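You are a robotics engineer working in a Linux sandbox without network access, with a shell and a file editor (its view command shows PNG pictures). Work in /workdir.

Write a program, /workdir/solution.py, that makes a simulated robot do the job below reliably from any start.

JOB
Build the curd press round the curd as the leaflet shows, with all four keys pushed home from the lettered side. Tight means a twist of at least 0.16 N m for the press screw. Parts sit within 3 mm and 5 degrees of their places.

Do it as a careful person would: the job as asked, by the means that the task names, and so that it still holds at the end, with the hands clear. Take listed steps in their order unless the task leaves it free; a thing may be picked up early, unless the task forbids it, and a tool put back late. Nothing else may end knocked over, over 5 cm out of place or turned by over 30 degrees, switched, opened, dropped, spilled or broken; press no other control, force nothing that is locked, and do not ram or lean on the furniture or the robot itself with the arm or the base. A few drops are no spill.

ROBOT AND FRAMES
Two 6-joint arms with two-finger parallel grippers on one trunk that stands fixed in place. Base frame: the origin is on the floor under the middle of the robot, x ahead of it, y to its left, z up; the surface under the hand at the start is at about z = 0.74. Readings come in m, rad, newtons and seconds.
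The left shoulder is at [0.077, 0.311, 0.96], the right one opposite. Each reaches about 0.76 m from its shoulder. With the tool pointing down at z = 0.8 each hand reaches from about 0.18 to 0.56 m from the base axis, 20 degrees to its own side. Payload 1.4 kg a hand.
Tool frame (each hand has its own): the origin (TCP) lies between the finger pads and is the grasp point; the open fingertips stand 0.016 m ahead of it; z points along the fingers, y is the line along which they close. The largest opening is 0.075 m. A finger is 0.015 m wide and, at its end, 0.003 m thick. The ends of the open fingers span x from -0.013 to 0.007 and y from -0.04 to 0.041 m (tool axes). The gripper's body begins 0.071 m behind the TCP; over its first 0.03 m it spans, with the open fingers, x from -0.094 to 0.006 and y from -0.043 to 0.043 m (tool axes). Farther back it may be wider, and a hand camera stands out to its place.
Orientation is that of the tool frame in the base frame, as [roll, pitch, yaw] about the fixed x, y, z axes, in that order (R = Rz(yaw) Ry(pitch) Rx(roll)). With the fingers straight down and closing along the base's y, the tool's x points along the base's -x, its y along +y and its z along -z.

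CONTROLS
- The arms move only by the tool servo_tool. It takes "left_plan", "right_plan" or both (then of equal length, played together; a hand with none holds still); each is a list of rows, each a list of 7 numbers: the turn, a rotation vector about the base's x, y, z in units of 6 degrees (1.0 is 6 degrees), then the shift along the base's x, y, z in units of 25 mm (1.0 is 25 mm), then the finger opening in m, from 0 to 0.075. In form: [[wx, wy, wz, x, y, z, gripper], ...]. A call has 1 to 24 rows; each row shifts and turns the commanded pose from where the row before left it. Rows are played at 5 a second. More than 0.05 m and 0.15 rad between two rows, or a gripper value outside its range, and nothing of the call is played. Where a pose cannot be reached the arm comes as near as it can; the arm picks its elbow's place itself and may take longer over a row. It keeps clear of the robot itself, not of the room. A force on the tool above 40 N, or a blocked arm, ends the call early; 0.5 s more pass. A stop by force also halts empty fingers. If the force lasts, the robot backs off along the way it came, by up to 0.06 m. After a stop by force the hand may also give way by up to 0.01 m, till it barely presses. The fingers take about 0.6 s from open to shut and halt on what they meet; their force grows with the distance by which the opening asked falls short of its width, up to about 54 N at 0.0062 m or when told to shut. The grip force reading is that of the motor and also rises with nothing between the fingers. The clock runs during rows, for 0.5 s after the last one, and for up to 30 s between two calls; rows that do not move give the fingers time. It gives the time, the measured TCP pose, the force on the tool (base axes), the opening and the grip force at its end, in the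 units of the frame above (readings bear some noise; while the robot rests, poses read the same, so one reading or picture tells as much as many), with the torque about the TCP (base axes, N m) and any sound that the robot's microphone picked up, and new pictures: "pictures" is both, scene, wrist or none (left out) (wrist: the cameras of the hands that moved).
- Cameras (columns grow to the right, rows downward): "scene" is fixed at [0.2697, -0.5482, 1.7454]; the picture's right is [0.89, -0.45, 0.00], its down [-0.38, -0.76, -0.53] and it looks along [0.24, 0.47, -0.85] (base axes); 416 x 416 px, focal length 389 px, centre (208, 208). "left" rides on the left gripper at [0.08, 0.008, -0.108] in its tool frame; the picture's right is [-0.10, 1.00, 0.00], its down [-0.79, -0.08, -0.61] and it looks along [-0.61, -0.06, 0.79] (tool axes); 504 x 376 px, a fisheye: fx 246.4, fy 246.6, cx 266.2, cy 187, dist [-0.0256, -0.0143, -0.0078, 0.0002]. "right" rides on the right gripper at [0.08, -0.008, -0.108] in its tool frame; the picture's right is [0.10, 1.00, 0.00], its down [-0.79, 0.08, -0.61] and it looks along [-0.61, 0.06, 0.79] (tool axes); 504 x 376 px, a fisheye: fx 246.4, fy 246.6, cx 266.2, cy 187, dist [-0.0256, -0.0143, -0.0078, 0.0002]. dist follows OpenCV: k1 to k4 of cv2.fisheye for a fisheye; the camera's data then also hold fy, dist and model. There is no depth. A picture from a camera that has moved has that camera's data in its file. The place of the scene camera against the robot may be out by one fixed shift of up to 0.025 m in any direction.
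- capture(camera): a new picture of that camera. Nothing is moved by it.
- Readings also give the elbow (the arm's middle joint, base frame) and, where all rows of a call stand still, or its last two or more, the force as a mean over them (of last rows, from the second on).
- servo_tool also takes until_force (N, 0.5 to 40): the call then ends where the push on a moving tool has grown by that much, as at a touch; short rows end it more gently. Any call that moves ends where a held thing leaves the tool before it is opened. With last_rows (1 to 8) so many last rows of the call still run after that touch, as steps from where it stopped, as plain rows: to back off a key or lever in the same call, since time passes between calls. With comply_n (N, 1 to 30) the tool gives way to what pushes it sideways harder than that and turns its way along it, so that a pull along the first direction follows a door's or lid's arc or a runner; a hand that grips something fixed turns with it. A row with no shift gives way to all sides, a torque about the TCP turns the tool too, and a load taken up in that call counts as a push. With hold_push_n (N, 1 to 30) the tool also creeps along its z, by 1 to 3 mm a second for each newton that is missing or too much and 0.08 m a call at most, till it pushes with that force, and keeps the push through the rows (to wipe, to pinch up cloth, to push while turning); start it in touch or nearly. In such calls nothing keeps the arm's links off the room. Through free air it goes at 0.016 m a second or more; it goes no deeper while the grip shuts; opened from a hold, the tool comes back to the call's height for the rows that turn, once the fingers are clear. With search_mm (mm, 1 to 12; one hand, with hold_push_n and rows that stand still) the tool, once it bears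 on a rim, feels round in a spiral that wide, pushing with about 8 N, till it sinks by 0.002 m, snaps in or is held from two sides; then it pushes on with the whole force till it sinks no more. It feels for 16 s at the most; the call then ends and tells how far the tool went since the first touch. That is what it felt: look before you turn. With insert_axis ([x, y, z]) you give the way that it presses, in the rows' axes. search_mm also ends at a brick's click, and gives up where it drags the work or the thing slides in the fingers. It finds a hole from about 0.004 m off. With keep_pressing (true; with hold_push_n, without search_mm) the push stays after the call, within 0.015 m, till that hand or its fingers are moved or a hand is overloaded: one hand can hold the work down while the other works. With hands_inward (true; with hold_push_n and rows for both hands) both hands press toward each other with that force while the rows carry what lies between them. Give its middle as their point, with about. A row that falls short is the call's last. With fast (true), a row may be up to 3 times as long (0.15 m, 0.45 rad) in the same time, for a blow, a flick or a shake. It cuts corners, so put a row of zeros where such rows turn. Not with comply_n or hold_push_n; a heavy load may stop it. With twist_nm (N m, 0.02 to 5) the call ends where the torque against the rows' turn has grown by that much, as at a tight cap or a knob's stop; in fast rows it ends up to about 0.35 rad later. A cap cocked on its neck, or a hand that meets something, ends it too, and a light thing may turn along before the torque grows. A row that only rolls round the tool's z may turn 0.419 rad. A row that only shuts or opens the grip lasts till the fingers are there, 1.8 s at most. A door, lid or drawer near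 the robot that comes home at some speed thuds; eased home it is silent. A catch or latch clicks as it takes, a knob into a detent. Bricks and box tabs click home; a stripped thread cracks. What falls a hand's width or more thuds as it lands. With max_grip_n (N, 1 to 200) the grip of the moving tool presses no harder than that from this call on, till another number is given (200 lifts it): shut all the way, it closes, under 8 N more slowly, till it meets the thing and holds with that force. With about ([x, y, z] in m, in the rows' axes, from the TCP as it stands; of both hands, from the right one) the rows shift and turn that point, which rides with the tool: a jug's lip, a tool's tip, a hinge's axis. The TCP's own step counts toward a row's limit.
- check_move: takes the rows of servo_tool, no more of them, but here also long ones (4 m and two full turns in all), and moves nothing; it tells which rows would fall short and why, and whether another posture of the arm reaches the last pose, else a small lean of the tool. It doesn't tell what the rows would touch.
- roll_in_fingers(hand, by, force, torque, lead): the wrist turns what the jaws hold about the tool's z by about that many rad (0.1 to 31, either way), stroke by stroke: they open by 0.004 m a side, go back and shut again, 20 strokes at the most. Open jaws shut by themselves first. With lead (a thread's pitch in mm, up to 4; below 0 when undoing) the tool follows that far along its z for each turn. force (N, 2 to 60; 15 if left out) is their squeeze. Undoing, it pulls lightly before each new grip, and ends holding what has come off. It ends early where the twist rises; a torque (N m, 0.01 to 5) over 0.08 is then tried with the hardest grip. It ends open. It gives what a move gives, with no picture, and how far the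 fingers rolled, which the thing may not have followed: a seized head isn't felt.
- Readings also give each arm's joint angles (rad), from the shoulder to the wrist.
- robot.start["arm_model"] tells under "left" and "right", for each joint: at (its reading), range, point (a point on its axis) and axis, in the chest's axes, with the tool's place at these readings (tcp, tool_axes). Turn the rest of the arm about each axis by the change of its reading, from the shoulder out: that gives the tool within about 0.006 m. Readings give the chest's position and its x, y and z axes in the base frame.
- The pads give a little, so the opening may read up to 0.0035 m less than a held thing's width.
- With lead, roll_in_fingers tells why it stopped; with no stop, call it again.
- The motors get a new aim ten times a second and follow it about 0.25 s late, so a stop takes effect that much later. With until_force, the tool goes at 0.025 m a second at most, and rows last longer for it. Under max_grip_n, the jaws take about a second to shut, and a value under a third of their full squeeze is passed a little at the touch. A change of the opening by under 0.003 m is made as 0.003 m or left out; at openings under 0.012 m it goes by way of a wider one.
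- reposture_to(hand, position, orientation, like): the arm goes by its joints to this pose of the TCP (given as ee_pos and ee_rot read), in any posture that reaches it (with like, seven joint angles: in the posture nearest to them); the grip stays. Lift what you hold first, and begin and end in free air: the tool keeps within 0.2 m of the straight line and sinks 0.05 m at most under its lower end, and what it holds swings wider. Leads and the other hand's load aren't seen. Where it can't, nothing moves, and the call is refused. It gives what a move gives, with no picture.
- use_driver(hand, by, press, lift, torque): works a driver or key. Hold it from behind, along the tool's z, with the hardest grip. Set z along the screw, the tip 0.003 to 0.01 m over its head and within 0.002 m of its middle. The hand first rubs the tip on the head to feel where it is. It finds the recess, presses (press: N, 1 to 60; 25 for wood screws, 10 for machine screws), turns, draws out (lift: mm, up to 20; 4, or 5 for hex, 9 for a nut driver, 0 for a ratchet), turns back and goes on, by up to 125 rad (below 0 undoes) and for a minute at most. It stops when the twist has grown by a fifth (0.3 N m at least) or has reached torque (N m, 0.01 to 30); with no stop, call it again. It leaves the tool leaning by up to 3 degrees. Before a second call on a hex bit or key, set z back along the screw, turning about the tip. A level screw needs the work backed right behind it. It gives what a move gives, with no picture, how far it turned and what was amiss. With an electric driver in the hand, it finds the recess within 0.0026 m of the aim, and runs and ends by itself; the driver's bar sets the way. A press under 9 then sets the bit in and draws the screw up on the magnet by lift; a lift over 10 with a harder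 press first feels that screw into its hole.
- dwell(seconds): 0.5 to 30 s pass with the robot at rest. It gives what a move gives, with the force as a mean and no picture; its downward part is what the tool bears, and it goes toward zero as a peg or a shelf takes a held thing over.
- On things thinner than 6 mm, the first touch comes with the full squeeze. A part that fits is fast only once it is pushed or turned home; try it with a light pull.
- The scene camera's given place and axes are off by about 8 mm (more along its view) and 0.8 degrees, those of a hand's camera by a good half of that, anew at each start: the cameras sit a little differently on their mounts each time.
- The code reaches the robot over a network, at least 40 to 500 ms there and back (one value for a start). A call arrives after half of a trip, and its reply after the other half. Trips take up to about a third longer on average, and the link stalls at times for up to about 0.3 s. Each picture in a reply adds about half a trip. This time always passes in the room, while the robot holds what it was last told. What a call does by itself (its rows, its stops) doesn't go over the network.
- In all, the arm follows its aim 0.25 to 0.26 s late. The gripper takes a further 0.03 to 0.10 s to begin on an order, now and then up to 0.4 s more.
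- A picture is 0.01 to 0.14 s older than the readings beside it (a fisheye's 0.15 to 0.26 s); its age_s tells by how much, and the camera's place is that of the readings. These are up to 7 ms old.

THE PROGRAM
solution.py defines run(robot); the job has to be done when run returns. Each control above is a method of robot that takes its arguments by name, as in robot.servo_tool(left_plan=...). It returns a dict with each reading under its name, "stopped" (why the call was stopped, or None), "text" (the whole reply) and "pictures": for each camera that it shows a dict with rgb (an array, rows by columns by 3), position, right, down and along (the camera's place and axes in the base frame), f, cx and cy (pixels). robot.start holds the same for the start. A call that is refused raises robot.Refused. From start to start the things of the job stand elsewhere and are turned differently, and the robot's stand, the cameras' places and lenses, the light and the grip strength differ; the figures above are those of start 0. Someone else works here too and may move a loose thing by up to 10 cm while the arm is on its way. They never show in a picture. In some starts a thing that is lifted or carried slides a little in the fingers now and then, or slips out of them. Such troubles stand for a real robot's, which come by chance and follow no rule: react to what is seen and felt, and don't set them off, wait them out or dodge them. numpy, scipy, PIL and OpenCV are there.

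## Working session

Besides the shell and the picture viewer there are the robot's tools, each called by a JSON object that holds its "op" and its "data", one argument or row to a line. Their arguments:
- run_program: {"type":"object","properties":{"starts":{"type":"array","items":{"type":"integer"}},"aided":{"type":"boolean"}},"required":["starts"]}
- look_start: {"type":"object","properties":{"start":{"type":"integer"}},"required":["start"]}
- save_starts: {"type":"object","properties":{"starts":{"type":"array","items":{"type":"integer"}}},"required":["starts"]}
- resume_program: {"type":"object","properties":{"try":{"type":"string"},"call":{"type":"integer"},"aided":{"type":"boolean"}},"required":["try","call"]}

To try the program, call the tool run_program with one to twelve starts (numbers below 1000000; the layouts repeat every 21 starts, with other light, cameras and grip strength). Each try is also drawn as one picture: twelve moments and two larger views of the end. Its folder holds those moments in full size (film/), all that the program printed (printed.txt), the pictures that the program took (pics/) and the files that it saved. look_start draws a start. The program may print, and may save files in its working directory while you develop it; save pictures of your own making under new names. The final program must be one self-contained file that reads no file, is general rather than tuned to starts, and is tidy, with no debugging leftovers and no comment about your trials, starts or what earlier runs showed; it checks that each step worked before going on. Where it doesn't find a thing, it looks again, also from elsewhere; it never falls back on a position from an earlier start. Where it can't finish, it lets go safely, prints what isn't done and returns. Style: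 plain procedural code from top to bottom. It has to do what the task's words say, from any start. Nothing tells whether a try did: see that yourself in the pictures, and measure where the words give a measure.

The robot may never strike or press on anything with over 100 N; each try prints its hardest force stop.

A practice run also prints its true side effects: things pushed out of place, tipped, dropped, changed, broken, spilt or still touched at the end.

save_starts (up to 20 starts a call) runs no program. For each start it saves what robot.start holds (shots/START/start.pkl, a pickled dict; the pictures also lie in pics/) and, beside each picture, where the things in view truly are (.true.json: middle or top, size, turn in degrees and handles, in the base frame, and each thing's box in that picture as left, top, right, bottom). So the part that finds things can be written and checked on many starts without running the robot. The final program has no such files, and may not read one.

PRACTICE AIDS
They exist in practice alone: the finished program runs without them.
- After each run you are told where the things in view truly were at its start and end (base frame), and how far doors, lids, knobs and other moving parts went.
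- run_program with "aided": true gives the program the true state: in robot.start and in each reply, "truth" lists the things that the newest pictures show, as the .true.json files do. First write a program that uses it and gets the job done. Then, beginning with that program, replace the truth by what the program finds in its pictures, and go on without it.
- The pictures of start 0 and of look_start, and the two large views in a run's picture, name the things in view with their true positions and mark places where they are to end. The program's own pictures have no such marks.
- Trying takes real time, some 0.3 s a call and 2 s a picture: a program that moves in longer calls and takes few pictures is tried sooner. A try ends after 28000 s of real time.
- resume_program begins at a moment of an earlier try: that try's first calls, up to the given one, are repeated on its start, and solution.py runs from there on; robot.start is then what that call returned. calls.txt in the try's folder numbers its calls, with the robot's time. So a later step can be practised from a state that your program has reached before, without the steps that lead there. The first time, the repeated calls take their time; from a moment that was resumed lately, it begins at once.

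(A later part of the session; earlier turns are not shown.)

View /workdir/tmp/a.png

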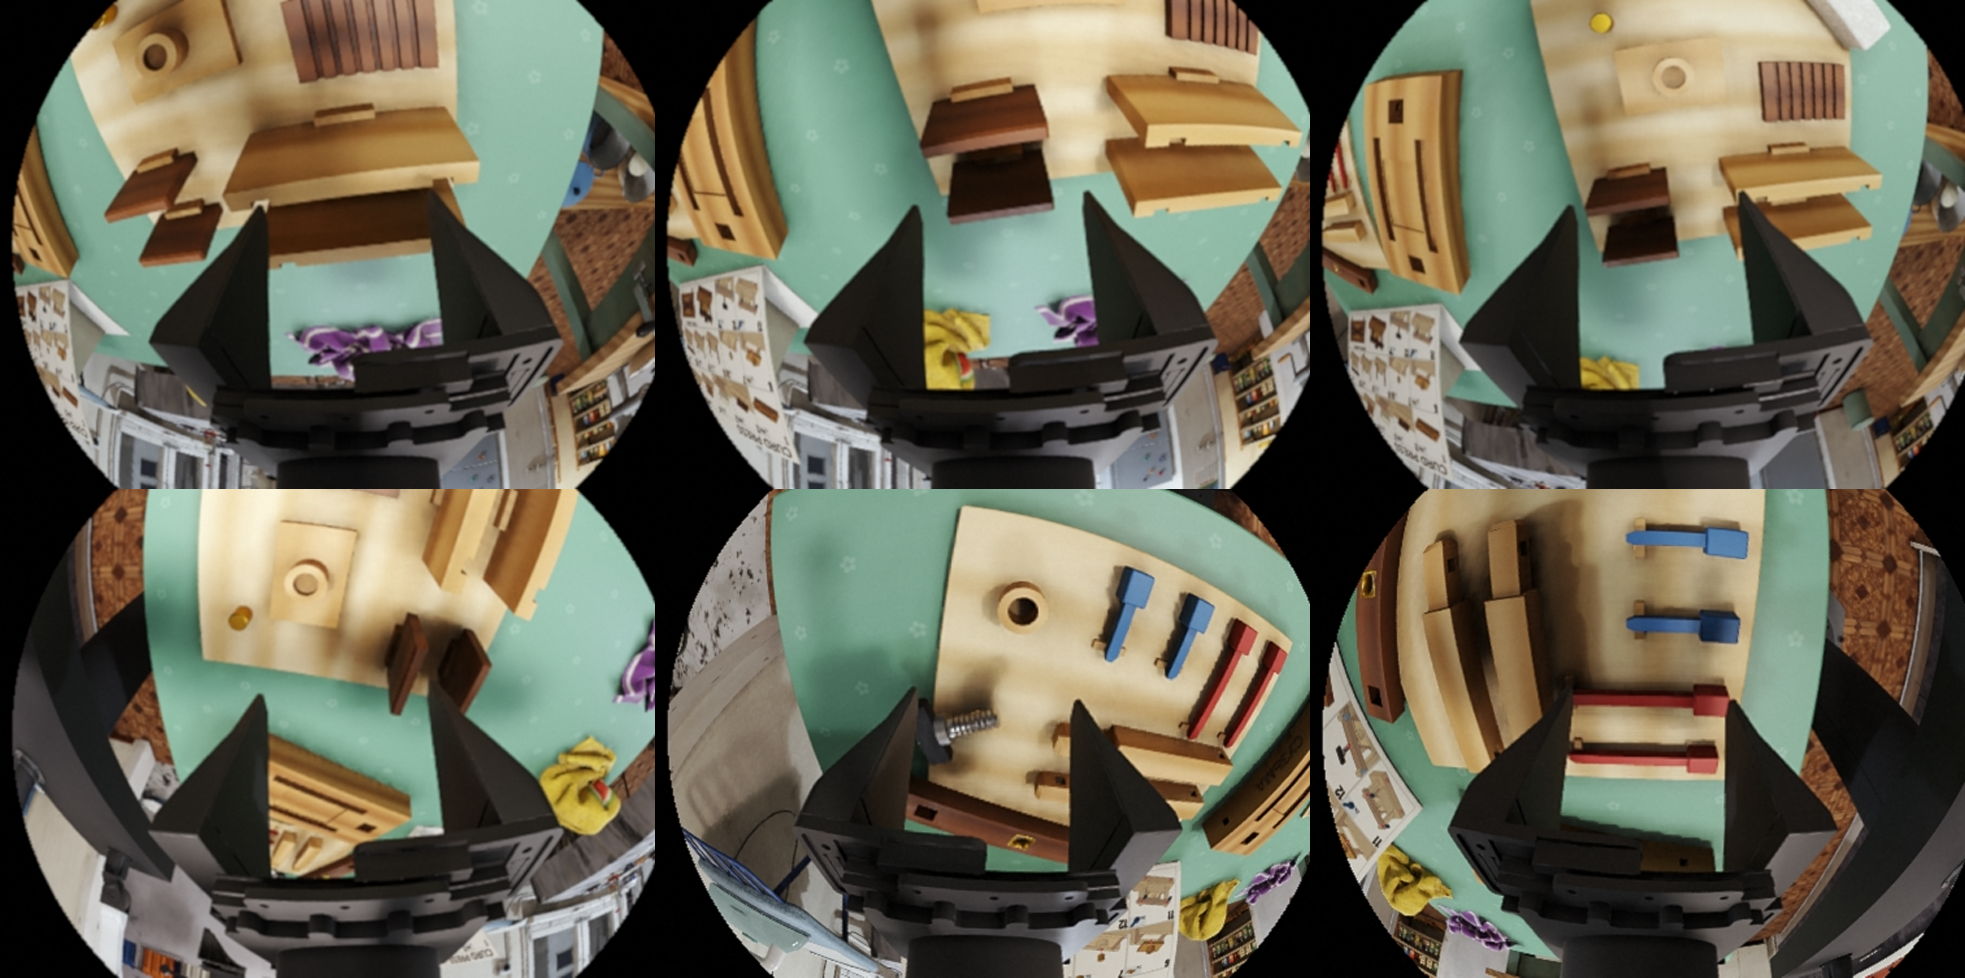

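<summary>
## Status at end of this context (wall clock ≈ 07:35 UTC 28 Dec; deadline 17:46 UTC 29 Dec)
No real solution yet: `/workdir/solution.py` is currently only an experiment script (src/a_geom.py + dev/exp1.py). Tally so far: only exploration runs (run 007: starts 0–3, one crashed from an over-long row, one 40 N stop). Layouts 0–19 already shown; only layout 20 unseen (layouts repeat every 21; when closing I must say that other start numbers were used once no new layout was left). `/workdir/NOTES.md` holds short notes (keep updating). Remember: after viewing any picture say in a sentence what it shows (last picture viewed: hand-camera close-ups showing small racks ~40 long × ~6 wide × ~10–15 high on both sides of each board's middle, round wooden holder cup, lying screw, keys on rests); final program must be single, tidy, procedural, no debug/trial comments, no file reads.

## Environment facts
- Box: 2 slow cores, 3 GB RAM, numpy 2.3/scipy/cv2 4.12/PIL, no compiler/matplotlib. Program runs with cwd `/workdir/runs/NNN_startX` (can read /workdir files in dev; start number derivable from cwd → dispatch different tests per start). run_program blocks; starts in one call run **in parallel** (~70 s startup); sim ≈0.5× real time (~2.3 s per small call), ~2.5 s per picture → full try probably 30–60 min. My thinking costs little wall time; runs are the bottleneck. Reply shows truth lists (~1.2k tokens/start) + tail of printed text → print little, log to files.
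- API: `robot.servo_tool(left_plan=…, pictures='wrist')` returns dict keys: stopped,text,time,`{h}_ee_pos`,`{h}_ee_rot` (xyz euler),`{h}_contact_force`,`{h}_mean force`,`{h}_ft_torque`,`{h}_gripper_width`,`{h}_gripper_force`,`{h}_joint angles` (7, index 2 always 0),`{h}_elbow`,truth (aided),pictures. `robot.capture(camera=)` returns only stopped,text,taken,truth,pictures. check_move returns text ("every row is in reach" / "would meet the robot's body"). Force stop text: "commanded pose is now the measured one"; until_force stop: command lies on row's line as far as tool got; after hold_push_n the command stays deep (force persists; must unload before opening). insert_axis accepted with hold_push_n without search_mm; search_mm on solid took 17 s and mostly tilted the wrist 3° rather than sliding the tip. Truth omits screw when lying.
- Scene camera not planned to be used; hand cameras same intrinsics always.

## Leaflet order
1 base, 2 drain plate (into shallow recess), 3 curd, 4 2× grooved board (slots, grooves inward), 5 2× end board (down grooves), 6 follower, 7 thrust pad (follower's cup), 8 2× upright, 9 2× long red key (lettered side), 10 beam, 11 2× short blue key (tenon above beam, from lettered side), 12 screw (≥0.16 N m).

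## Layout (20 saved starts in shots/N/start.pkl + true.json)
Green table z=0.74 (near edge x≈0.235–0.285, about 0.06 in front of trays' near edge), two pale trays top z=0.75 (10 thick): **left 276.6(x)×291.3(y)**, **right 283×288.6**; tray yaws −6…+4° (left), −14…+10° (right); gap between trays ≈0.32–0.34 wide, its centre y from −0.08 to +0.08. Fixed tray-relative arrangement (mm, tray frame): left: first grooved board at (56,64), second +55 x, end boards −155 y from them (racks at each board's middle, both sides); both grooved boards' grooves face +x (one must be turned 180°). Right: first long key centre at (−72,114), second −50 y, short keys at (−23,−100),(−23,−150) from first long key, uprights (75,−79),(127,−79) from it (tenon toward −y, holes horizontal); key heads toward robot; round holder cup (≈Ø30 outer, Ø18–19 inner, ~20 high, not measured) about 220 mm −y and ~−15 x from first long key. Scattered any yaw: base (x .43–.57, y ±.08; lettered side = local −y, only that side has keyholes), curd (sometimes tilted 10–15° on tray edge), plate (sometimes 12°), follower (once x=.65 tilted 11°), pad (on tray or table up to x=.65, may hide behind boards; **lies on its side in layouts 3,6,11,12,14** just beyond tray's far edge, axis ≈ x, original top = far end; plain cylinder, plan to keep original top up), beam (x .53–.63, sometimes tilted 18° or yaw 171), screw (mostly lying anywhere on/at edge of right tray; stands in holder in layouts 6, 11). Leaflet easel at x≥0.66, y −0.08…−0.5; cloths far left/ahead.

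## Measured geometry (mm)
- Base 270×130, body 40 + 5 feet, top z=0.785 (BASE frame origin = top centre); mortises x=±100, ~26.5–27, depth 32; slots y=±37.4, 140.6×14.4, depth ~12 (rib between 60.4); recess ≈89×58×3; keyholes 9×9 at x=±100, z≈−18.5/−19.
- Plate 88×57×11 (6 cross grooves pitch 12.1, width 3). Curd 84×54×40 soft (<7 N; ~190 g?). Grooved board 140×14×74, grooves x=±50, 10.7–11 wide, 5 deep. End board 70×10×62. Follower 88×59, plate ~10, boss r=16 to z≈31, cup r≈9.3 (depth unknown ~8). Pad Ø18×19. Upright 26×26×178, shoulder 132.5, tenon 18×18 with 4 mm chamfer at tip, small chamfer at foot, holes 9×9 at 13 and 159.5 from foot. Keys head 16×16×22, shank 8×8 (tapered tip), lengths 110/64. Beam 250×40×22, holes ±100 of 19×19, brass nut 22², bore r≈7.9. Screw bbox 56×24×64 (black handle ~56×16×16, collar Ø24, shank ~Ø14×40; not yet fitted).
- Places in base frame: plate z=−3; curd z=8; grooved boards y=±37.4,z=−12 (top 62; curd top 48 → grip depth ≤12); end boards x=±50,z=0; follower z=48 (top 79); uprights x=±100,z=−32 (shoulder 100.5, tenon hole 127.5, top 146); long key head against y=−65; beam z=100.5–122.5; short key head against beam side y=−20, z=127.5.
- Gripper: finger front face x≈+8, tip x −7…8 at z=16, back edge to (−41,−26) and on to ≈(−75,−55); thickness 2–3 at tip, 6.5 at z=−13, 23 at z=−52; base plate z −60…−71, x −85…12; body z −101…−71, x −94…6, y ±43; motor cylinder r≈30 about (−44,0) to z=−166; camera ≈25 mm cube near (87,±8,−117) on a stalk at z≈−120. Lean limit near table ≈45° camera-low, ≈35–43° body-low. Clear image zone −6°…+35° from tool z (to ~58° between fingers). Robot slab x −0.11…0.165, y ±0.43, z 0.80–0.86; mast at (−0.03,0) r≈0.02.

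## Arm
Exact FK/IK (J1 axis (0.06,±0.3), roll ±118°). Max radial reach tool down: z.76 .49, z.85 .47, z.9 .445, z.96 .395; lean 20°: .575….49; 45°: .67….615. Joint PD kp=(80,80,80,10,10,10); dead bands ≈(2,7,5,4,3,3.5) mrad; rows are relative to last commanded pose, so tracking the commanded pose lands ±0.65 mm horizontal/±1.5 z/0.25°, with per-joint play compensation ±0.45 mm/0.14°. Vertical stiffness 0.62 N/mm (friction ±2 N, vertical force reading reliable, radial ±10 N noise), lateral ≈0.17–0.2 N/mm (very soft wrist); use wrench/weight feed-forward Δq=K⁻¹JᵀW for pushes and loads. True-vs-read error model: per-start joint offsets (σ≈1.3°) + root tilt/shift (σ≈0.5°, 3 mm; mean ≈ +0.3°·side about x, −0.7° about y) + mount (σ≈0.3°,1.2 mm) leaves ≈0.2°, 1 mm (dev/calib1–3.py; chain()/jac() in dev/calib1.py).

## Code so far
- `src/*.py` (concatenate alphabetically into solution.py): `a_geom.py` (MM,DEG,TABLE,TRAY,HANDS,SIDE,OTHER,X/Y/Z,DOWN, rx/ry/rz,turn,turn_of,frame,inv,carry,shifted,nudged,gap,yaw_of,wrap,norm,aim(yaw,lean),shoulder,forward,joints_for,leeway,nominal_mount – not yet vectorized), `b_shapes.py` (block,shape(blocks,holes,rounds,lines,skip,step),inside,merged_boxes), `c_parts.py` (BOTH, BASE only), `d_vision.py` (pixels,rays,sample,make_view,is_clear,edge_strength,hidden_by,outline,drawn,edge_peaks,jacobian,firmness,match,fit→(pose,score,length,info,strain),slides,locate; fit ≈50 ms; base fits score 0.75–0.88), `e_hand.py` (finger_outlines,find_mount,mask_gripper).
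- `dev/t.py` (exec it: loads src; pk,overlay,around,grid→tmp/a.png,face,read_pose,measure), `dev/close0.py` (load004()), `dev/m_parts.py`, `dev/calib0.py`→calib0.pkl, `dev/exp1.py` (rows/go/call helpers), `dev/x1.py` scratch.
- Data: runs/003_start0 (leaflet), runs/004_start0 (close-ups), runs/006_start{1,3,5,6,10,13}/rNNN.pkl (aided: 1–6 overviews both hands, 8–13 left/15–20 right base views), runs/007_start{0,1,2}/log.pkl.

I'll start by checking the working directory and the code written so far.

```bash
cd /workdir && ls && wc -l src/*.py dev/*.py && cat src/a_geom.py src/b_shapes.py src/c_parts.py
```

```text
dev
pics
runs
shots
solution.py
src
start0
tmp
  153 src/a_geom.py
   80 src/b_shapes.py
    6 src/c_parts.py
  214 src/d_vision.py
   33 src/e_hand.py
   25 dev/calib0.py
   41 dev/calib1.py
   39 dev/calib2.py
   31 dev/calib3.py
   22 dev/cam.py
   25 dev/close0.py
   64 dev/exp1.py
   55 dev/fingers.py
   43 dev/kin.py
   29 dev/lib0.py
   18 dev/m_base.py
   54 dev/m_parts.py
   13 dev/sheet.py
   59 dev/t.py
   20 dev/x1.py
 1024 total
"""Builds the curd press of the leaflet round the curd.

Every part is found by fitting its edges in the pictures of the hand cameras, and is put in its
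place relative to the press base as seen in the same picture. Poses are 4 x 4 matrices, in m and rad.
"""
import itertools
from types import SimpleNamespace

import cv2
import numpy as np
from scipy.optimize import least_squares
from scipy.spatial.transform import Rotation

cv2.setNumThreads(1)

MM = 0.001
DEG = np.pi / 180
TABLE = 0.74
TRAY = 0.75
HANDS = ("left", "right")
SIDE = {"left": 1, "right": -1}
OTHER = {"left": "right", "right": "left"}
X, Y, Z = np.eye(3)
DOWN = np.diag([-1.0, 1.0, -1.0])


# ---------------------------------------------------------------- poses

def rx(a):
    return np.array([[1, 0, 0], [0, np.cos(a), -np.sin(a)], [0, np.sin(a), np.cos(a)]])


def ry(a):
    return np.array([[np.cos(a), 0, np.sin(a)], [0, 1, 0], [-np.sin(a), 0, np.cos(a)]])


def rz(a):
    return np.array([[np.cos(a), -np.sin(a), 0], [np.sin(a), np.cos(a), 0], [0, 0, 1]])


def turn(vector):
    return cv2.Rodrigues(np.asarray(vector, float).reshape(3, 1))[0]


def turn_of(R):
    return Rotation.from_matrix(R[:3, :3]).as_rotvec()


def frame(p=(0, 0, 0), R=None):
    T = np.eye(4)
    T[:3, 3] = p
    if R is not None:
        T[:3, :3] = R
    return T


def inv(T):
    return frame(-T[:3, :3].T @ T[:3, 3], T[:3, :3].T)


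def carry(T, points):
    return np.asarray(points, float) @ T[:3, :3].T + T[:3, 3]


def shifted(T, by):
    return frame(T[:3, 3] + by, T[:3, :3])


def nudged(T, six):
    """T turned about its own origin by six[:3] and shifted by six[3:], both in the outer axes."""
    return frame(T[:3, 3] + six[3:], turn(six[:3]) @ T[:3, :3])


def gap(A, B):
    """The nudge that takes A to B."""
    return np.r_[turn_of(B[:3, :3] @ A[:3, :3].T), B[:3, 3] - A[:3, 3]]


def yaw_of(T):
    return np.arctan2(T[1, 0], T[0, 0])


def wrap(a, period=2 * np.pi):
    return (a + period / 2) % period - period / 2


def norm(v):
    return float(np.linalg.norm(v))


def aim(yaw, lean=0.0):
    """Tool orientation: fingers down, leaning by lean toward the direction yaw."""
    return rz(yaw) @ ry(-lean) @ DOWN


# ---------------------------------------------------------------- the arms' kinematics

JOINT_LOW = np.array([-2.58, -1.53, 0.24, -1.536, 0.035, -2.059])
JOINT_HIGH = np.array([3.01, 2.05, 3.05, 1.536, 3.107, 2.059])
UPPER_ARM = np.array([0, 0, 0.264])
FOREARM = np.array([0.245, 0, 0.06])
WRIST = 0.074
WRIST_TO_TCP = np.array([0.044, 0, 0.1663])


def shoulder(hand):
    return np.array([0.06, 0.3 * SIDE[hand], 0.96])


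def forward(hand, q):
    s = SIDE[hand]
    R = rz(-s * q[0])
    p = shoulder(hand) + 0.02 * R[:, 0]
    for angle, link in ((q[1], UPPER_ARM), (q[2] - np.pi / 2, FOREARM), (q[3] - np.pi / 2, -WRIST * Z)):
        R = R @ ry(angle)
        p = p + R @ link
    R = R @ rx(s * (q[4] - np.pi / 2)) @ rz(s * q[5]) @ DOWN
    return frame(p + R @ WRIST_TO_TCP, R)


def joints_for(hand, T):
    """Joint angles for the tool pose T, or None where the arm is too short."""
    s = SIDE[hand]
    w = T[:3, 3] - T[:3, :3] @ WRIST_TO_TCP - shoulder(hand)
    heading = np.arctan2(w[1], w[0])
    M = rz(-heading) @ T[:3, :3] @ DOWN
    pitch = np.arctan2(M[0, 2], M[2, 2])
    x, z = np.hypot(w[0], w[1]) - 0.02 + WRIST * np.sin(pitch), w[2] + WRIST * np.cos(pitch)
    a, b = UPPER_ARM[2], np.hypot(FOREARM[0], FOREARM[2])
    cosine = (x * x + z * z - a * a - b * b) / (2 * a * b)
    if abs(cosine) > 1:
        return None
    bend = np.arccos(cosine)
    lift = np.arctan2(x, z) - np.arctan2(b * np.sin(bend), a + b * cosine)
    elbow = bend + np.arctan2(FOREARM[2], FOREARM[0])
    return np.array([-s * heading, lift, elbow, pitch - lift - elbow + np.pi,
                     np.pi / 2 - s * np.arcsin(np.clip(M[1, 2], -1, 1)), s * np.arctan2(M[1, 0], M[1, 1])])


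def leeway(hand, T):
    """How far, in rad, the nearest joint is from its limit at the tool pose T; below 0 out of reach."""
    q = joints_for(hand, T)
    return -1.0 if q is None else float(min((q - JOINT_LOW).min(), (JOINT_HIGH - q).min()))


def nominal_mount(hand):
    s = SIDE[hand]
    along = np.array([-0.61, -0.061 * s, 0.79])
    along /= norm(along)
    right = np.array([-0.1 * s, 1, 0])
    right = right - along * (right @ along)
    right /= norm(right)
    return frame([0.08, 0.008 * s, -0.108], np.column_stack([right, np.cross(along, right), along]))


# ---------------------------------------------------------------- shapes of the parts (sizes in mm)

def block(length, width, bottom, top, x=0.0, y=0.0):
    return np.array([[x - length / 2, y - width / 2, bottom], [x + length / 2, y + width / 2, top]]) * MM


def merged_boxes(full, grid):
    """Few boxes that together cover the filled cells of a grid."""
    left, boxes = full.copy(), []
    while left.any():
        low = np.argwhere(left)[0]
        high = low + 1
        for axis in range(3):
            while high[axis] < full.shape[axis]:
                high[axis] += 1
                if not full[tuple(map(slice, low, high))].all():
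                    high[axis] -= 1
                    break
        left[tuple(map(slice, low, high))] = False
        boxes.append([[grid[a][low[a]] for a in range(3)], [grid[a][high[a]] for a in range(3)]])
    return np.array(boxes)


def shape(blocks, holes=(), rounds=(), lines=(), skip=(), step=2.0):
    """Edge points and solid boxes of a part made of blocks less holes, plus upright cylinders.

    rounds are (x, y, radius, bottom, top); one with bottom == top is only a circle. lines are further
    edges, and no edges are kept inside the blocks of skip.
    """
    points, tangents, weights, boxes = [], [], [], []

    def add_line(a, b, weight):
        n = max(1, round(norm(b - a) / (step * MM)))
        points.extend(a + (b - a) * (np.arange(n)[:, None] + 0.5) / n)
        tangents.extend([(b - a) / n] * n)
        weights.extend([weight] * n)

    if len(blocks):
        grid = [np.unique(np.round([b[:, a] for b in (*blocks, *holes)], 6)) for a in range(3)]
        middles = np.stack(np.meshgrid(*[(g[1:] + g[:-1]) / 2 for g in grid], indexing="ij"), -1)
        full = inside(middles, blocks) & ~inside(middles, holes)
        boxes = list(merged_boxes(full, grid))
        for axis in range(3):
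            order = [axis, (axis + 1) % 3, (axis + 2) % 3]
            cells = np.pad(full.transpose(order), ((0, 0), (1, 1), (1, 1))).astype(int)
            around = cells[:, 1:, 1:] + cells[:, :-1, 1:] + cells[:, 1:, :-1] + cells[:, :-1, :-1]
            for count, weight in ((1, 1.0), (3, 0.3)):
                change = np.diff(np.pad(around == count, ((1, 1), (0, 0), (0, 0))).astype(int), axis=0)
                starts, ends = (np.argwhere(change.transpose(1, 2, 0) == c) for c in (1, -1))
                for (j, k, first), (_, _, last) in zip(starts, ends):
                    a, b = np.zeros((2, 3))
                    a[order] = grid[axis][first], grid[order[1]][j], grid[order[2]][k]
                    b[order] = grid[axis][last], grid[order[1]][j], grid[order[2]][k]
                    add_line(a, b, weight)
    for a, b in lines:
        add_line(np.array(a) * MM, np.array(b) * MM, 1.0)
    tubes = []
    for x, y, radius, bottom, top in rounds:
        n = max(16, round(2 * np.pi * radius / step))
        ring = np.column_stack([np.cos(np.arange(n) * 2 * np.pi / n), np.sin(np.arange(n) * 2 * np.pi / n), np.zeros(n)])
        for z, weight in {bottom: 0.5, top: 1.0}.items():
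            points.extend((ring * radius + [x, y, z]) * MM)
            tangents.extend(np.cross(Z, ring) * radius * MM * 2 * np.pi / n)
            weights.extend([weight] * n)
        if top > bottom:
            tubes.append(np.array([x, y, radius, bottom, top]) * MM)
            boxes += [block(2 * radius * np.cos(a), 2 * radius * np.sin(a), bottom, top, x, y) for a in np.array([15, 45, 75]) * DEG]
    points, boxes = np.array(points), np.array(boxes)
    keep = ~inside(points, skip)
    return SimpleNamespace(points=points[keep], tangents=np.array(tangents)[keep], weights=np.array(weights)[keep],
                           boxes=boxes, tubes=tubes, low=boxes[:, 0].min(0), high=boxes[:, 1].max(0))


def inside(points, boxes):
    result = np.zeros(points.shape[:-1], bool)
    for low, high in boxes:
        result |= ((points >= low - 1e-7) & (points <= high + 1e-7)).all(-1)
    return result


BOTH = (-1, 1)
BASE = shape([block(270, 130, -40, 0)],
             [block(26.4, 26.4, -32, 1, x=100 * s) for s in BOTH] + [block(140.6, 14.4, -12, 1, y=37.4 * s) for s in BOTH]
             + [block(89, 62, -3, 1)] + [block(9, 110, -23, -14, x=100 * s, y=-20) for s in BOTH], step=4)
```

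```bash
cd /workdir && cat src/d_vision.py src/e_hand.py dev/t.py dev/exp1.py
```

```text
# ---------------------------------------------------------------- pictures

def bulge(view, angle):
    k, square = view.dist, np.minimum(angle, 1.3) ** 2
    return 1 + square * (k[0] + square * (k[1] + square * (k[2] + square * k[3])))


def pixels(view, points):
    """Where points, given in the camera's frame, lie in the picture."""
    x, y, z = points[..., 0], points[..., 1], points[..., 2]
    if view.dist is None:
        scale = 1 / np.maximum(z, 1e-6)
    else:
        r = np.hypot(x, y) + 1e-12
        angle = np.arctan2(r, z)
        scale = angle * bulge(view, angle) / r
    return np.stack([x * scale, y * scale], -1) * view.focal + view.centre


def rays(view, uv):
    """Unit directions, in the camera's frame, of places in the picture."""
    xy = (np.asarray(uv, float) - view.centre) / view.focal
    r = np.hypot(xy[..., 0], xy[..., 1]) + 1e-12
    angle = np.arctan(r) if view.dist is None else r
    if view.dist is not None:
        for _ in range(6):
            angle = r / bulge(view, angle)
    return np.concatenate([xy * (np.sin(angle) / r)[..., None], np.cos(angle)[..., None]], -1)


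def sample(image, uv):
    uv = np.asarray(uv, np.float32)
    flat = uv.reshape(-1, 2)
    padded = np.zeros((len(flat) // 256 + 1, 256, 2), np.float32)
    padded.reshape(-1, 2)[:len(flat)] = flat
    values = cv2.remap(image, padded, None, cv2.INTER_LINEAR)
    return values.reshape(-1, *image.shape[2:])[:len(flat)].reshape(*uv.shape[:-1], *image.shape[2:])


def make_view(picture):
    """A picture with its camera's data and its gradients of brightness and colour."""
    rgb = np.asarray(picture["rgb"], np.float32)
    axes = np.column_stack([picture["right"], picture["down"], picture["along"]])
    view = SimpleNamespace(
        rgb=np.asarray(picture["rgb"], np.uint8), dist=picture.get("dist"),
        focal=np.array([picture["f"], picture.get("fy", picture["f"])]), centre=np.array([picture["cx"], picture["cy"]]) - 0.5,
        pose=frame(picture["position"], Rotation.from_matrix(axes).as_matrix()))
    soft = cv2.GaussianBlur(rgb, (0, 0), 0.7)
    mix = np.array([[0.35, 0.45, 0.2], [0.9, -0.9, 0], [0.3, 0.3, -0.6]], np.float32)
    channels = cv2.transform(soft, mix)
    level = cv2.GaussianBlur(channels[..., 0], (0, 0), 2.0)[..., None] + 40
    du, dv = (cv2.resize(cv2.Scharr(channels, -1, *order, scale=1 / 32) / level, None, fx=2, fy=2, interpolation=cv2.INTER_CUBIC)
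              for order in ((1, 0), (0, 1)))
    view.slopes = cv2.merge([cv2.transform(product, np.ones((1, 3))) for product in (du * du, du * dv, dv * dv)])
    view.clear = np.zeros(rgb.shape[:2], np.uint8)
    view.clear[3:-3, 3:-3] = 1
    if view.dist is not None:
        v, u = np.indices(rgb.shape[:2])
        view.clear[np.hypot(u - view.centre[0], v - view.centre[1]) > 250] = 0
    return view


def is_clear(view, uv):
    return sample(view.clear, uv) > 0


def edge_strength(view, uv, normals):
    """How sharply the picture changes across the normals at uv, less its change along the edge."""
    uu, mixed, vv = np.moveaxis(sample(view.slopes, 2 * uv + 0.5), -1, 0)
    nu, nv = normals[..., 0].astype(np.float32), normals[..., 1].astype(np.float32)
    across = uu * nu ** 2 + mixed * (2 * nu * nv) + vv * nv ** 2
    return np.sqrt(np.maximum(3 * across - 2 * (uu + vv), 0))


# ---------------------------------------------------------------- fitting a shape to a picture

EDGE_FLOOR = 0.025


def hidden_by(boxes, eye, points, margin):
    """Which points the boxes, grown by margin, hide from the eye; all in one frame."""
    steps = (1 / (points - eye + 1e-12)).astype(np.float32).T
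    low, high = (boxes[:, 0] - margin - eye).astype(np.float32), (boxes[:, 1] + margin - eye).astype(np.float32)
    enter, leave = 0.0, 1.0
    for axis in range(3):
        a, b = low[:, axis, None] * steps[axis], high[:, axis, None] * steps[axis]
        enter, leave = np.maximum(enter, np.minimum(a, b)), np.minimum(leave, np.maximum(a, b))
    return (enter < leave).any(0)


def outline(view, form, T, others=(), margin=1.0 * MM):
    """The edge points of form at T that view can see: points and tangents in form's frame, and weights."""
    eye = carry(inv(T), view.pose[:3, 3])
    points, tangents, weights = [form.points], [form.tangents], [form.weights]
    for x, y, radius, bottom, top in form.tubes:
        bearing = np.arctan2(eye[1] - y, eye[0] - x)
        spread = np.arccos(min(1.0, radius / np.hypot(eye[0] - x, eye[1] - y)))
        n = max(2, round((top - bottom) / (2 * MM)))
        for a in (bearing - spread, bearing + spread):
            points.append([[x + radius * np.cos(a), y + radius * np.sin(a), bottom + (top - bottom) * (i + 0.5) / n] for i in range(n)])
            tangents.append([Z * (top - bottom) / n] * n)
            weights.append(np.ones(n))
    points, tangents, weights = (np.concatenate(a) for a in (points, tangents, weights))
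    seen = np.flatnonzero(is_clear(view, pixels(view, carry(inv(view.pose) @ T, points))))
    seen = seen[~hidden_by(form.boxes, eye, points[seen], -0.1 * MM)]
    for other, place in others:
        into = inv(place) @ T
        bounds = np.array([[other.low, other.high]])
        near = seen[hidden_by(bounds, carry(into, eye), carry(into, points[seen]), margin)]
        if len(near):
            seen = np.setdiff1d(seen, near[hidden_by(other.boxes, carry(into, eye), carry(into, points[near]), margin)])
    return points[seen], tangents[seen], weights[seen]


def drawn(view, T, points, tangents):
    """Pixels, unit normals and lengths in pixels of edge pieces."""
    into = inv(view.pose) @ T
    uv = pixels(view, carry(into, points))
    along = pixels(view, carry(into, points + tangents * 0.1)) - uv
    length = np.hypot(along[:, 0], along[:, 1]) + 1e-9
    return uv, np.column_stack([-along[:, 1], along[:, 0]]) / length[:, None], length * 10


def edge_peaks(view, uv, normals, reach):
    """Offsets and merits of the picture's edges along each normal, within reach pixels."""
    step = 0.5 if reach < 5 else 1.0
    offsets = np.arange(-reach - step, reach + 1.5 * step, step)
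    offsets = offsets.astype(np.float32)
    places = np.stack([uv[:, a, None].astype(np.float32) + offsets * normals[:, a, None].astype(np.float32) for a in (0, 1)], -1)
    s = edge_strength(view, places, normals[:, None])
    before, middle, after = s[:, :-2], s[:, 1:-1], s[:, 2:]
    peak = (middle > before) & (middle >= after) & is_clear(view, places[:, 1:-1])
    fine = np.clip((before - after) / np.minimum(2 * (before - 2 * middle + after), -1e-9), -0.5, 0.5)
    return offsets[1:-1] + fine * step, peak * middle ** 2 / (middle ** 2 + EDGE_FLOOR ** 2) * np.sqrt(0.3 + np.minimum(middle / 0.15, 0.7))


def jacobian(view, T, points, normals):
    """How far each edge point moves along its normal for a nudge of T."""
    arms = points @ T[:3, :3].T
    seen = carry(inv(view.pose), arms + T[:3, 3])
    uv = pixels(view, seen)
    pull = np.column_stack([((pixels(view, seen + 1e-5 * axis) - uv) * normals).sum(1) for axis in view.pose[:3, :3]]) / 1e-5
    return np.column_stack([np.cross(arms, pull), pull])


def firmness(turns, shifts, axes=None):
    """The information matrix of a pose known within turns (degrees) and shifts (mm) along the axes."""
    R = np.kron(np.eye(2), np.eye(3) if axes is None else axes[:3, :3])
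    return R @ np.diag(np.r_[np.ones(3) * turns * DEG, np.ones(3) * shifts * MM] ** -2) @ R.T


def match(view, form, T, others=()):
    """The share of the visible outline that lies on edges of the picture, and its length in pixels."""
    points, tangents, weights = outline(view, form, T, others)
    if len(points) < 4:
        return 0.0, 0.0
    uv, normals, length = drawn(view, T, points, tangents)
    offsets, merit = edge_peaks(view, uv, normals, 2)
    weights = weights * length
    return float((merit * np.exp(-offsets ** 2 / 2)).max(1) @ weights / weights.sum()), float(weights.sum())


def fit(view, form, T, known, others=(), blurs=(4, 2.5, 1.5, 1.0, 0.7), prior=None):
    """Move form from T till its outline lies on the picture's edges; known tells how firm the prior pose is."""
    prior = T if prior is None else prior
    info = known
    for blur in blurs:
        points, tangents, weights = outline(view, form, T, others)
        if len(points) < 6:
            break
        uv, normals, length = drawn(view, T, points, tangents)
        offsets, merit = edge_peaks(view, uv, normals, int(np.ceil(2.5 * blur)))
        J = jacobian(view, T, points, normals)
        weights = weights * np.minimum(length, 4) / 8
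        off, move = gap(prior, T), np.zeros(6)
        for _ in range(5):
            rest = offsets - (J @ move).astype(np.float32)[:, None]
            share = merit * np.exp(-np.minimum(rest ** 2 / (2 * blur ** 2), 30))
            share /= share.sum(1, keepdims=True) + 0.15
            w = weights / max(0.4, 0.5 * blur) ** 2
            info = known + J.T @ (J * (w * share.sum(1))[:, None])
            move = np.linalg.solve(info, J.T @ (w * (share * offsets).sum(1)) - known @ off)
        T = nudged(T, move)
    score, length = match(view, form, T, others)
    off = gap(prior, T)
    return SimpleNamespace(pose=T, score=score, length=length, info=info, strain=float(off @ known @ off))


def slides(view, form, T, reach, others=(), count=3):
    """The few shifts of form across the line of sight, within reach pixels, that best match the picture."""
    points, tangents, weights = outline(view, form, T, others)
    if len(points) < 6:
        return [T]
    some = slice(None, None, max(1, len(points) // 150))
    uv, normals, length = drawn(view, T, points[some], tangents[some])
    steps = np.arange(-reach, reach + 1, 1.5)
    grid = np.stack(np.meshgrid(steps, steps), -1)
    places = uv.astype(np.float32) + grid[:, :, None].astype(np.float32)
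    s = edge_strength(view, places, normals)
    merit = np.where(is_clear(view, places), s / (s + 2 * EDGE_FLOOR), 0.2) @ (weights[some] * length)
    merit = merit.astype(np.float32)
    peaks = np.argwhere(merit >= cv2.dilate(merit, np.ones((3, 3))))
    peaks = sorted(peaks, key=lambda p: -merit[tuple(p)])[:count]
    middle = carry(inv(view.pose) @ T, points.mean(0))
    at = pixels(view, middle)
    return [shifted(T, view.pose[:3, :3] @ (rays(view, at + grid[tuple(p)]) * norm(middle) - middle)) for p in peaks]


def locate(view, form, T, known, others=(), reach=12):
    """fit, begun at several places round T; the best of them."""
    fits = [fit(view, form, start, known, others, (3, 2, 1.5, 1.0, 0.7), T) for start in slides(view, form, T, reach, others)]
    return max(fits, key=lambda f: f.score - 0.004 * f.strain)


# ---------------------------------------------------------------- the gripper in its own camera

FINGER_OUTLINES = np.array([
    [[-48, 1.0, -41], [-40.9, 1.7, -26.2], [-6.3, 0.1, 14.2], [7.5, 0.2, 16.3], [7.8, 2.0, 15.5], [8.0, 6.3, -12.7], [8.7, 23.2, -54.2], [8.3, 23.7, -62]],
    [[-46.7, 1.9, -32.4], [-28, 1.0, -10.3], [-9.7, 0.0, 11.8], [7.5, 0.2, 16.3], [7.8, 2.0, 15.5], [8.1, 6.7, -12.9], [8.1, 22.3, -50.1], [5.1, 24.4, -64.8]]])


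def finger_outlines(hand, opening):
    """The two fingers' outlines, as their camera sees them, in mm in the tool's frame."""
    return [(chain + [0, opening / MM / 2, 0]) * [1, s * SIDE[hand], 1] for chain, s in zip(FINGER_OUTLINES, BOTH)]


def find_mount(view, hand, opening, mount=None):
    """The camera's true place on the gripper, from the outline of the fingers."""
    lines = [pair for chain in finger_outlines(hand, opening) for pair in zip(chain, chain[1:])]
    fingers = shape([block(1, 1, -200, -199)], lines=lines)
    own = SimpleNamespace(**{**vars(view), "pose": np.eye(4)})
    return inv(locate(own, fingers, inv(nominal_mount(hand)), firmness(0.4, 5), reach=24).pose)


def mask_gripper(view, hand, opening, mount):
    def trace(chain):
        points = np.concatenate([np.linspace(a, b, 5) for a, b in zip(chain, chain[1:])])
        return np.round(pixels(view, carry(inv(mount), points * MM))).astype(np.int32)

    covered = np.zeros_like(view.clear)
    for chain in finger_outlines(hand, opening):
        cv2.fillPoly(covered, [trace(np.vstack([chain, chain[-1] - 15 * Z, chain[0] - 15 * Z]))], 1)
    rack = trace(np.array([[6, -200, -62], [6, -50, -62], [6, 0, -62], [6, 50, -62], [6, 200, -62]]))
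    cv2.fillPoly(covered, [np.vstack([rack, [[600, 500], [-100, 500]]]).astype(np.int32)], 1)
    view.clear[cv2.dilate(covered, cv2.getStructuringElement(cv2.MORPH_ELLIPSE, (7, 7))) > 0] = 0
import os;os.environ["OPENBLAS_NUM_THREADS"]="1"
import glob,pickle,json,sys,os,time
from PIL import Image
for _f in sorted(glob.glob('/workdir/src/*.py')): exec(compile(open(_f).read(),_f,'exec'))
np.set_printoptions(precision=3,suppress=True,linewidth=200)
def pk(f): return pickle.load(open(f,'rb'))
def overlay(view,items,s=2,crop=None,others=True):
    im=cv2.resize(view.rgb,None,fx=s,fy=s,interpolation=cv2.INTER_CUBIC)
    cols=[(0,255,255),(255,0,255),(255,255,0),(0,255,0),(255,0,0),(80,80,255)]
    for k,(form,T) in enumerate(items):
        p,t,w=outline(view,form,T,[it for j,it in enumerate(items) if j!=k] if others else ())
        for u,v in (pixels(view,carry(inv(view.pose)@T,p))+.5)*s:
            if 0<=int(v)<im.shape[0] and 0<=int(u)<im.shape[1]:
                im[int(v):int(v)+(2 if s>3 else 1),int(u):int(u)+(2 if s>3 else 1)]=cols[k%6]
    if crop is not None: im=im[max(0,int(crop[1]*s)):int(crop[3]*s),max(0,int(crop[0]*s)):int(crop[2]*s)]
    return im
def around(view,form,T,pad=12):
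    c=np.array(list(itertools.product(*zip(form.low,form.high))))
    uv=pixels(view,carry(inv(view.pose)@T,np.vstack([c,form.points])));return [*(uv.min(0)-pad),*(uv.max(0)+pad)]
def grid(ims,cols,out='/workdir/tmp/a.png',cell=None):
    if cell: ims=[cv2.resize(i,None,fx=min(cell[0]/i.shape[1],cell[1]/i.shape[0])*.999,fy=min(cell[0]/i.shape[1],cell[1]/i.shape[0])*.999,interpolation=cv2.INTER_AREA) for i in ims]
    w=max(i.shape[1] for i in ims);h=max(i.shape[0] for i in ims)
    S_=np.zeros((h*((len(ims)+cols-1)//cols),w*cols,3),np.uint8)
    for k,i in enumerate(ims): S_[k//cols*h:k//cols*h+i.shape[0],k%cols*w:k%cols*w+i.shape[1]]=i
    Image.fromarray(S_).save(out)
def face(view,T,o,a,b,w,h,s=.2):
    U,V=np.meshgrid(np.arange(int(w/s))+.5,np.arange(int(h/s))+.5)
    P=(np.array(o)+U[...,None]*s*np.array(a)+V[...,None]*s*np.array(b))*MM
    return cv2.remap(view.rgb,pixels(view,carry(inv(view.pose)@T,P)).astype(np.float32),None,cv2.INTER_CUBIC)
def read_pose(r,h): return frame(r[h+'_ee_pos'],Rotation.from_euler('xyz',r[h+'_ee_rot']).as_matrix())
def measure(make,par,sig,obs,blurs=(1.5,1.2,1,.8,.7,.7),K=None):
    """obs: list of [view,T,others]; refines par (dict) and poses"""
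    names=list(sig);par={k:x+.0137*(i+1) for i,(k,x) in enumerate(par.items())};p0=dict(par);K=firmness(3,10) if K is None else K
    for blur in blurs:
        F=make(**par);D=[]
        for n in names:
            G=make(**{**par,n:par[n]+.004})
            if G.points.shape!=F.points.shape: G=make(**{**par,n:par[n]-.004});D.append(-(G.points-F.points)/.004)
            else: D.append((G.points-F.points)/.004)
        from scipy.spatial import cKDTree
        tree=cKDTree(F.points)
        H=np.diag([sig[n]**-2. for n in names]);g=-H@np.array([par[n]-p0[n] for n in names]);back=[]
        for o in obs:
            v,T,oth=o
            P,Tn,W=outline(v,F,T,oth);dd,I=tree.query(P);uv,nn,l=drawn(v,T,P,Tn)
            off,m=edge_peaks(v,uv,nn,int(np.ceil(2.5*blur)));sh=m*np.exp(-off**2/2/blur**2);sh/=sh.sum(1,keepdims=True)+.15
            w=W*np.minimum(l,4)/8/.25
            J=jacobian(v,T,P,nn);A=np.column_stack([(J[:,3:]*(d[I]@T[:3,:3].T)).sum(1) for d in D])
            ws=w*sh.sum(1);wr=w*(sh*off).sum(1)
            Hjj=K+J.T@(J*ws[:,None]);Hja=J.T@(A*ws[:,None]);gj=J.T@wr
            S1=np.linalg.solve(Hjj,Hja);s2=np.linalg.solve(Hjj,gj)
            H=H+A.T@(A*ws[:,None])-Hja.T@S1;g=g+A.T@wr-Hja.T@s2;back.append((S1,s2))
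        d=np.linalg.solve(H,g)
        for n,x in zip(names,d): par[n]+=x
        for o,(S1,s2) in zip(obs,back): o[1]=nudged(o[1],s2-S1@d)
    sd=np.sqrt(np.diag(np.linalg.inv(H)))
    print({n:(round(float(par[n]),2),round(float(x),2)) for n,x in zip(names,sd)})
    return par
if os.path.exists('/workdir/tmp/a.png'): os.remove('/workdir/tmp/a.png')

import os,pickle,time
LOG=[]
class S: pass
def read_pose(r,h): return frame(r[h+'_ee_pos'],Rotation.from_euler('xyz',r[h+'_ee_rot']).as_matrix())
def rows(d,g,n=None,hold=0):
    n=n or max(1,int(np.ceil(max(norm(d[3:])/.04,norm(d[:3])/.12))))
    return [[float(x) for x in np.r_[d[:3]/n/(6*DEG),d[3:]/n/.025,g]]]*n+[[0,0,0,0,0,0,g]]*hold
def call(tag='',**kw):
    S.last=S.robot.servo_tool(**kw);LOG.append((tag,kw,S.last));return S.last
def go(goals,g=.075,**kw):
    D={h:gap(read_pose(S.last,h),T) for h,T in goals.items()}
    n=min(23,max(len(rows(d,g)) for d in D.values()))
    r=call('go',**{h+'_plan':rows(d,g,n,1) for h,d in D.items()},**kw)
    if r['stopped']: print(r['stopped'])
def run(robot):
    S.robot=robot;S.last=robot.start;s=int(os.getcwd().split('start')[-1]);rng=np.random.default_rng(s)
    if s==0:
        go({'left':frame([.35,.3,.98],aim(0)),'right':frame([.35,-.3,.98],aim(0))},pictures='wrist')
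        for yaw,lean,g in ((0,0,.075),(90,0,.075),(45,0,.02),(130,0,.075),(-45,0,.075),(0,45,.075)):
            go({'right':frame([.33,-.14,.9],aim(yaw*DEG,lean*DEG))},g)
            go({'left':frame([.35,.03,.9],aim(-90*DEG,52*DEG))} ,pictures='wrist')
        go({'left':frame([.35,.3,.98],aim(0))});go({'right':frame([.3,-.1,.9],aim(0))})
        for z,lean in ((.77,0),(.77,30),(.85,30),(.95,0),(.95,30)):
            for x in (.3,.27,.24,.21,.18,.15):
                for y in (-.1,.05):
                    d=gap(read_pose(S.last,'right'),frame([x,y,z],aim(0,lean*DEG)))
                    LOG.append((('check',z,lean,x,y),None,robot.check_move(right_plan=rows(d,.075,1))))
    if s in (1,3):
        go({'left':frame([.42,.1,.88],aim(-20*DEG,10*DEG)),'right':frame([.36,-.14,.9],aim(10*DEG,30*DEG))})
        for k in range(70):
            kw={}
            for h in HANDS:
                size=rng.choice([.5,1,2,4,10]);d=rng.normal(size=6)*np.r_[[.25*DEG]*3,[.6*MM]*3]*size
                if k%2: d=-prev[h]*rng.uniform(.3,1.2)+.3*d
                kw[h]=d
            prev=kw
            if s==1 or k%2==0: call('small',**{h+'_plan':rows(d,.075,1) for h,d in kw.items()})
            else:
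                amp=np.r_[.5*DEG,.5*DEG,.5*DEG,2*MM,2*MM,2*MM]
                plan={}
                for h,d in kw.items():
                    pts=[np.zeros(6)]+[d+amp*a for a in (1.5,1.5,-1.2,-1.2,.9,.9,-.6,-.6,.3,.3)]+[d]
                    plan[h+'_plan']=[rows(b-a,.075,1)[0] for a,b in zip(pts,pts[1:])]
                call('dither',**plan)
    if s==2:
        go({'right':frame([.33,-.12,.85],aim(0))},0);go({'right':frame([.33,-.12,.775],aim(0))},0)
        def show(t,r): print(t,r['right_ee_pos'],r['right_ee_rot'],r['right_contact_force'],r.get('right_mean force'),round(r['time'],1),r['stopped'])
        for k in range(16): show('down2',call('d',right_plan=rows(np.r_[0,0,0,0,0,-2*MM],0,1)))
        show('up',call('u',right_plan=rows(np.r_[0,0,0,0,0,30*MM],0,2)))
        for f in (3,6,12):
            r=call('uf',right_plan=rows(np.r_[0,0,0,0,0,-40*MM],0,8),until_force=f);show(('until',f),r)
            show('zero',call('z',right_plan=rows(np.zeros(6),0,2)))
            show('up',call('u',right_plan=rows(np.r_[0,0,0,0,0,12*MM],0,2)))
        for f in (2,5,10):
            r=call('hp',right_plan=rows(np.zeros(6),0,12),hold_push_n=f);show(('hold',f),r)
            show('zero',call('z',right_plan=rows(np.zeros(6),0,2)))
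            show('up',call('u',right_plan=rows(np.r_[0,0,0,0,0,12*MM],0,2)))
        r=call('s',right_plan=rows(np.zeros(6),0,3),hold_push_n=10,search_mm=3,insert_axis=[0,0,-1]);show('search',r)
        show('up',call('u',right_plan=rows(np.r_[0,0,0,0,0,12*MM],0,2)))
        try: r=call('s',right_plan=rows(np.zeros(6),0,8),hold_push_n=6,insert_axis=[.5,0,-.87]);show('axis',r)
        except robot.Refused as e: print(e)
        show('up',call('u',right_plan=rows(np.r_[0,0,0,0,0,50*MM],0,2)))
    pickle.dump(LOG,open('log.pkl','wb'))
```

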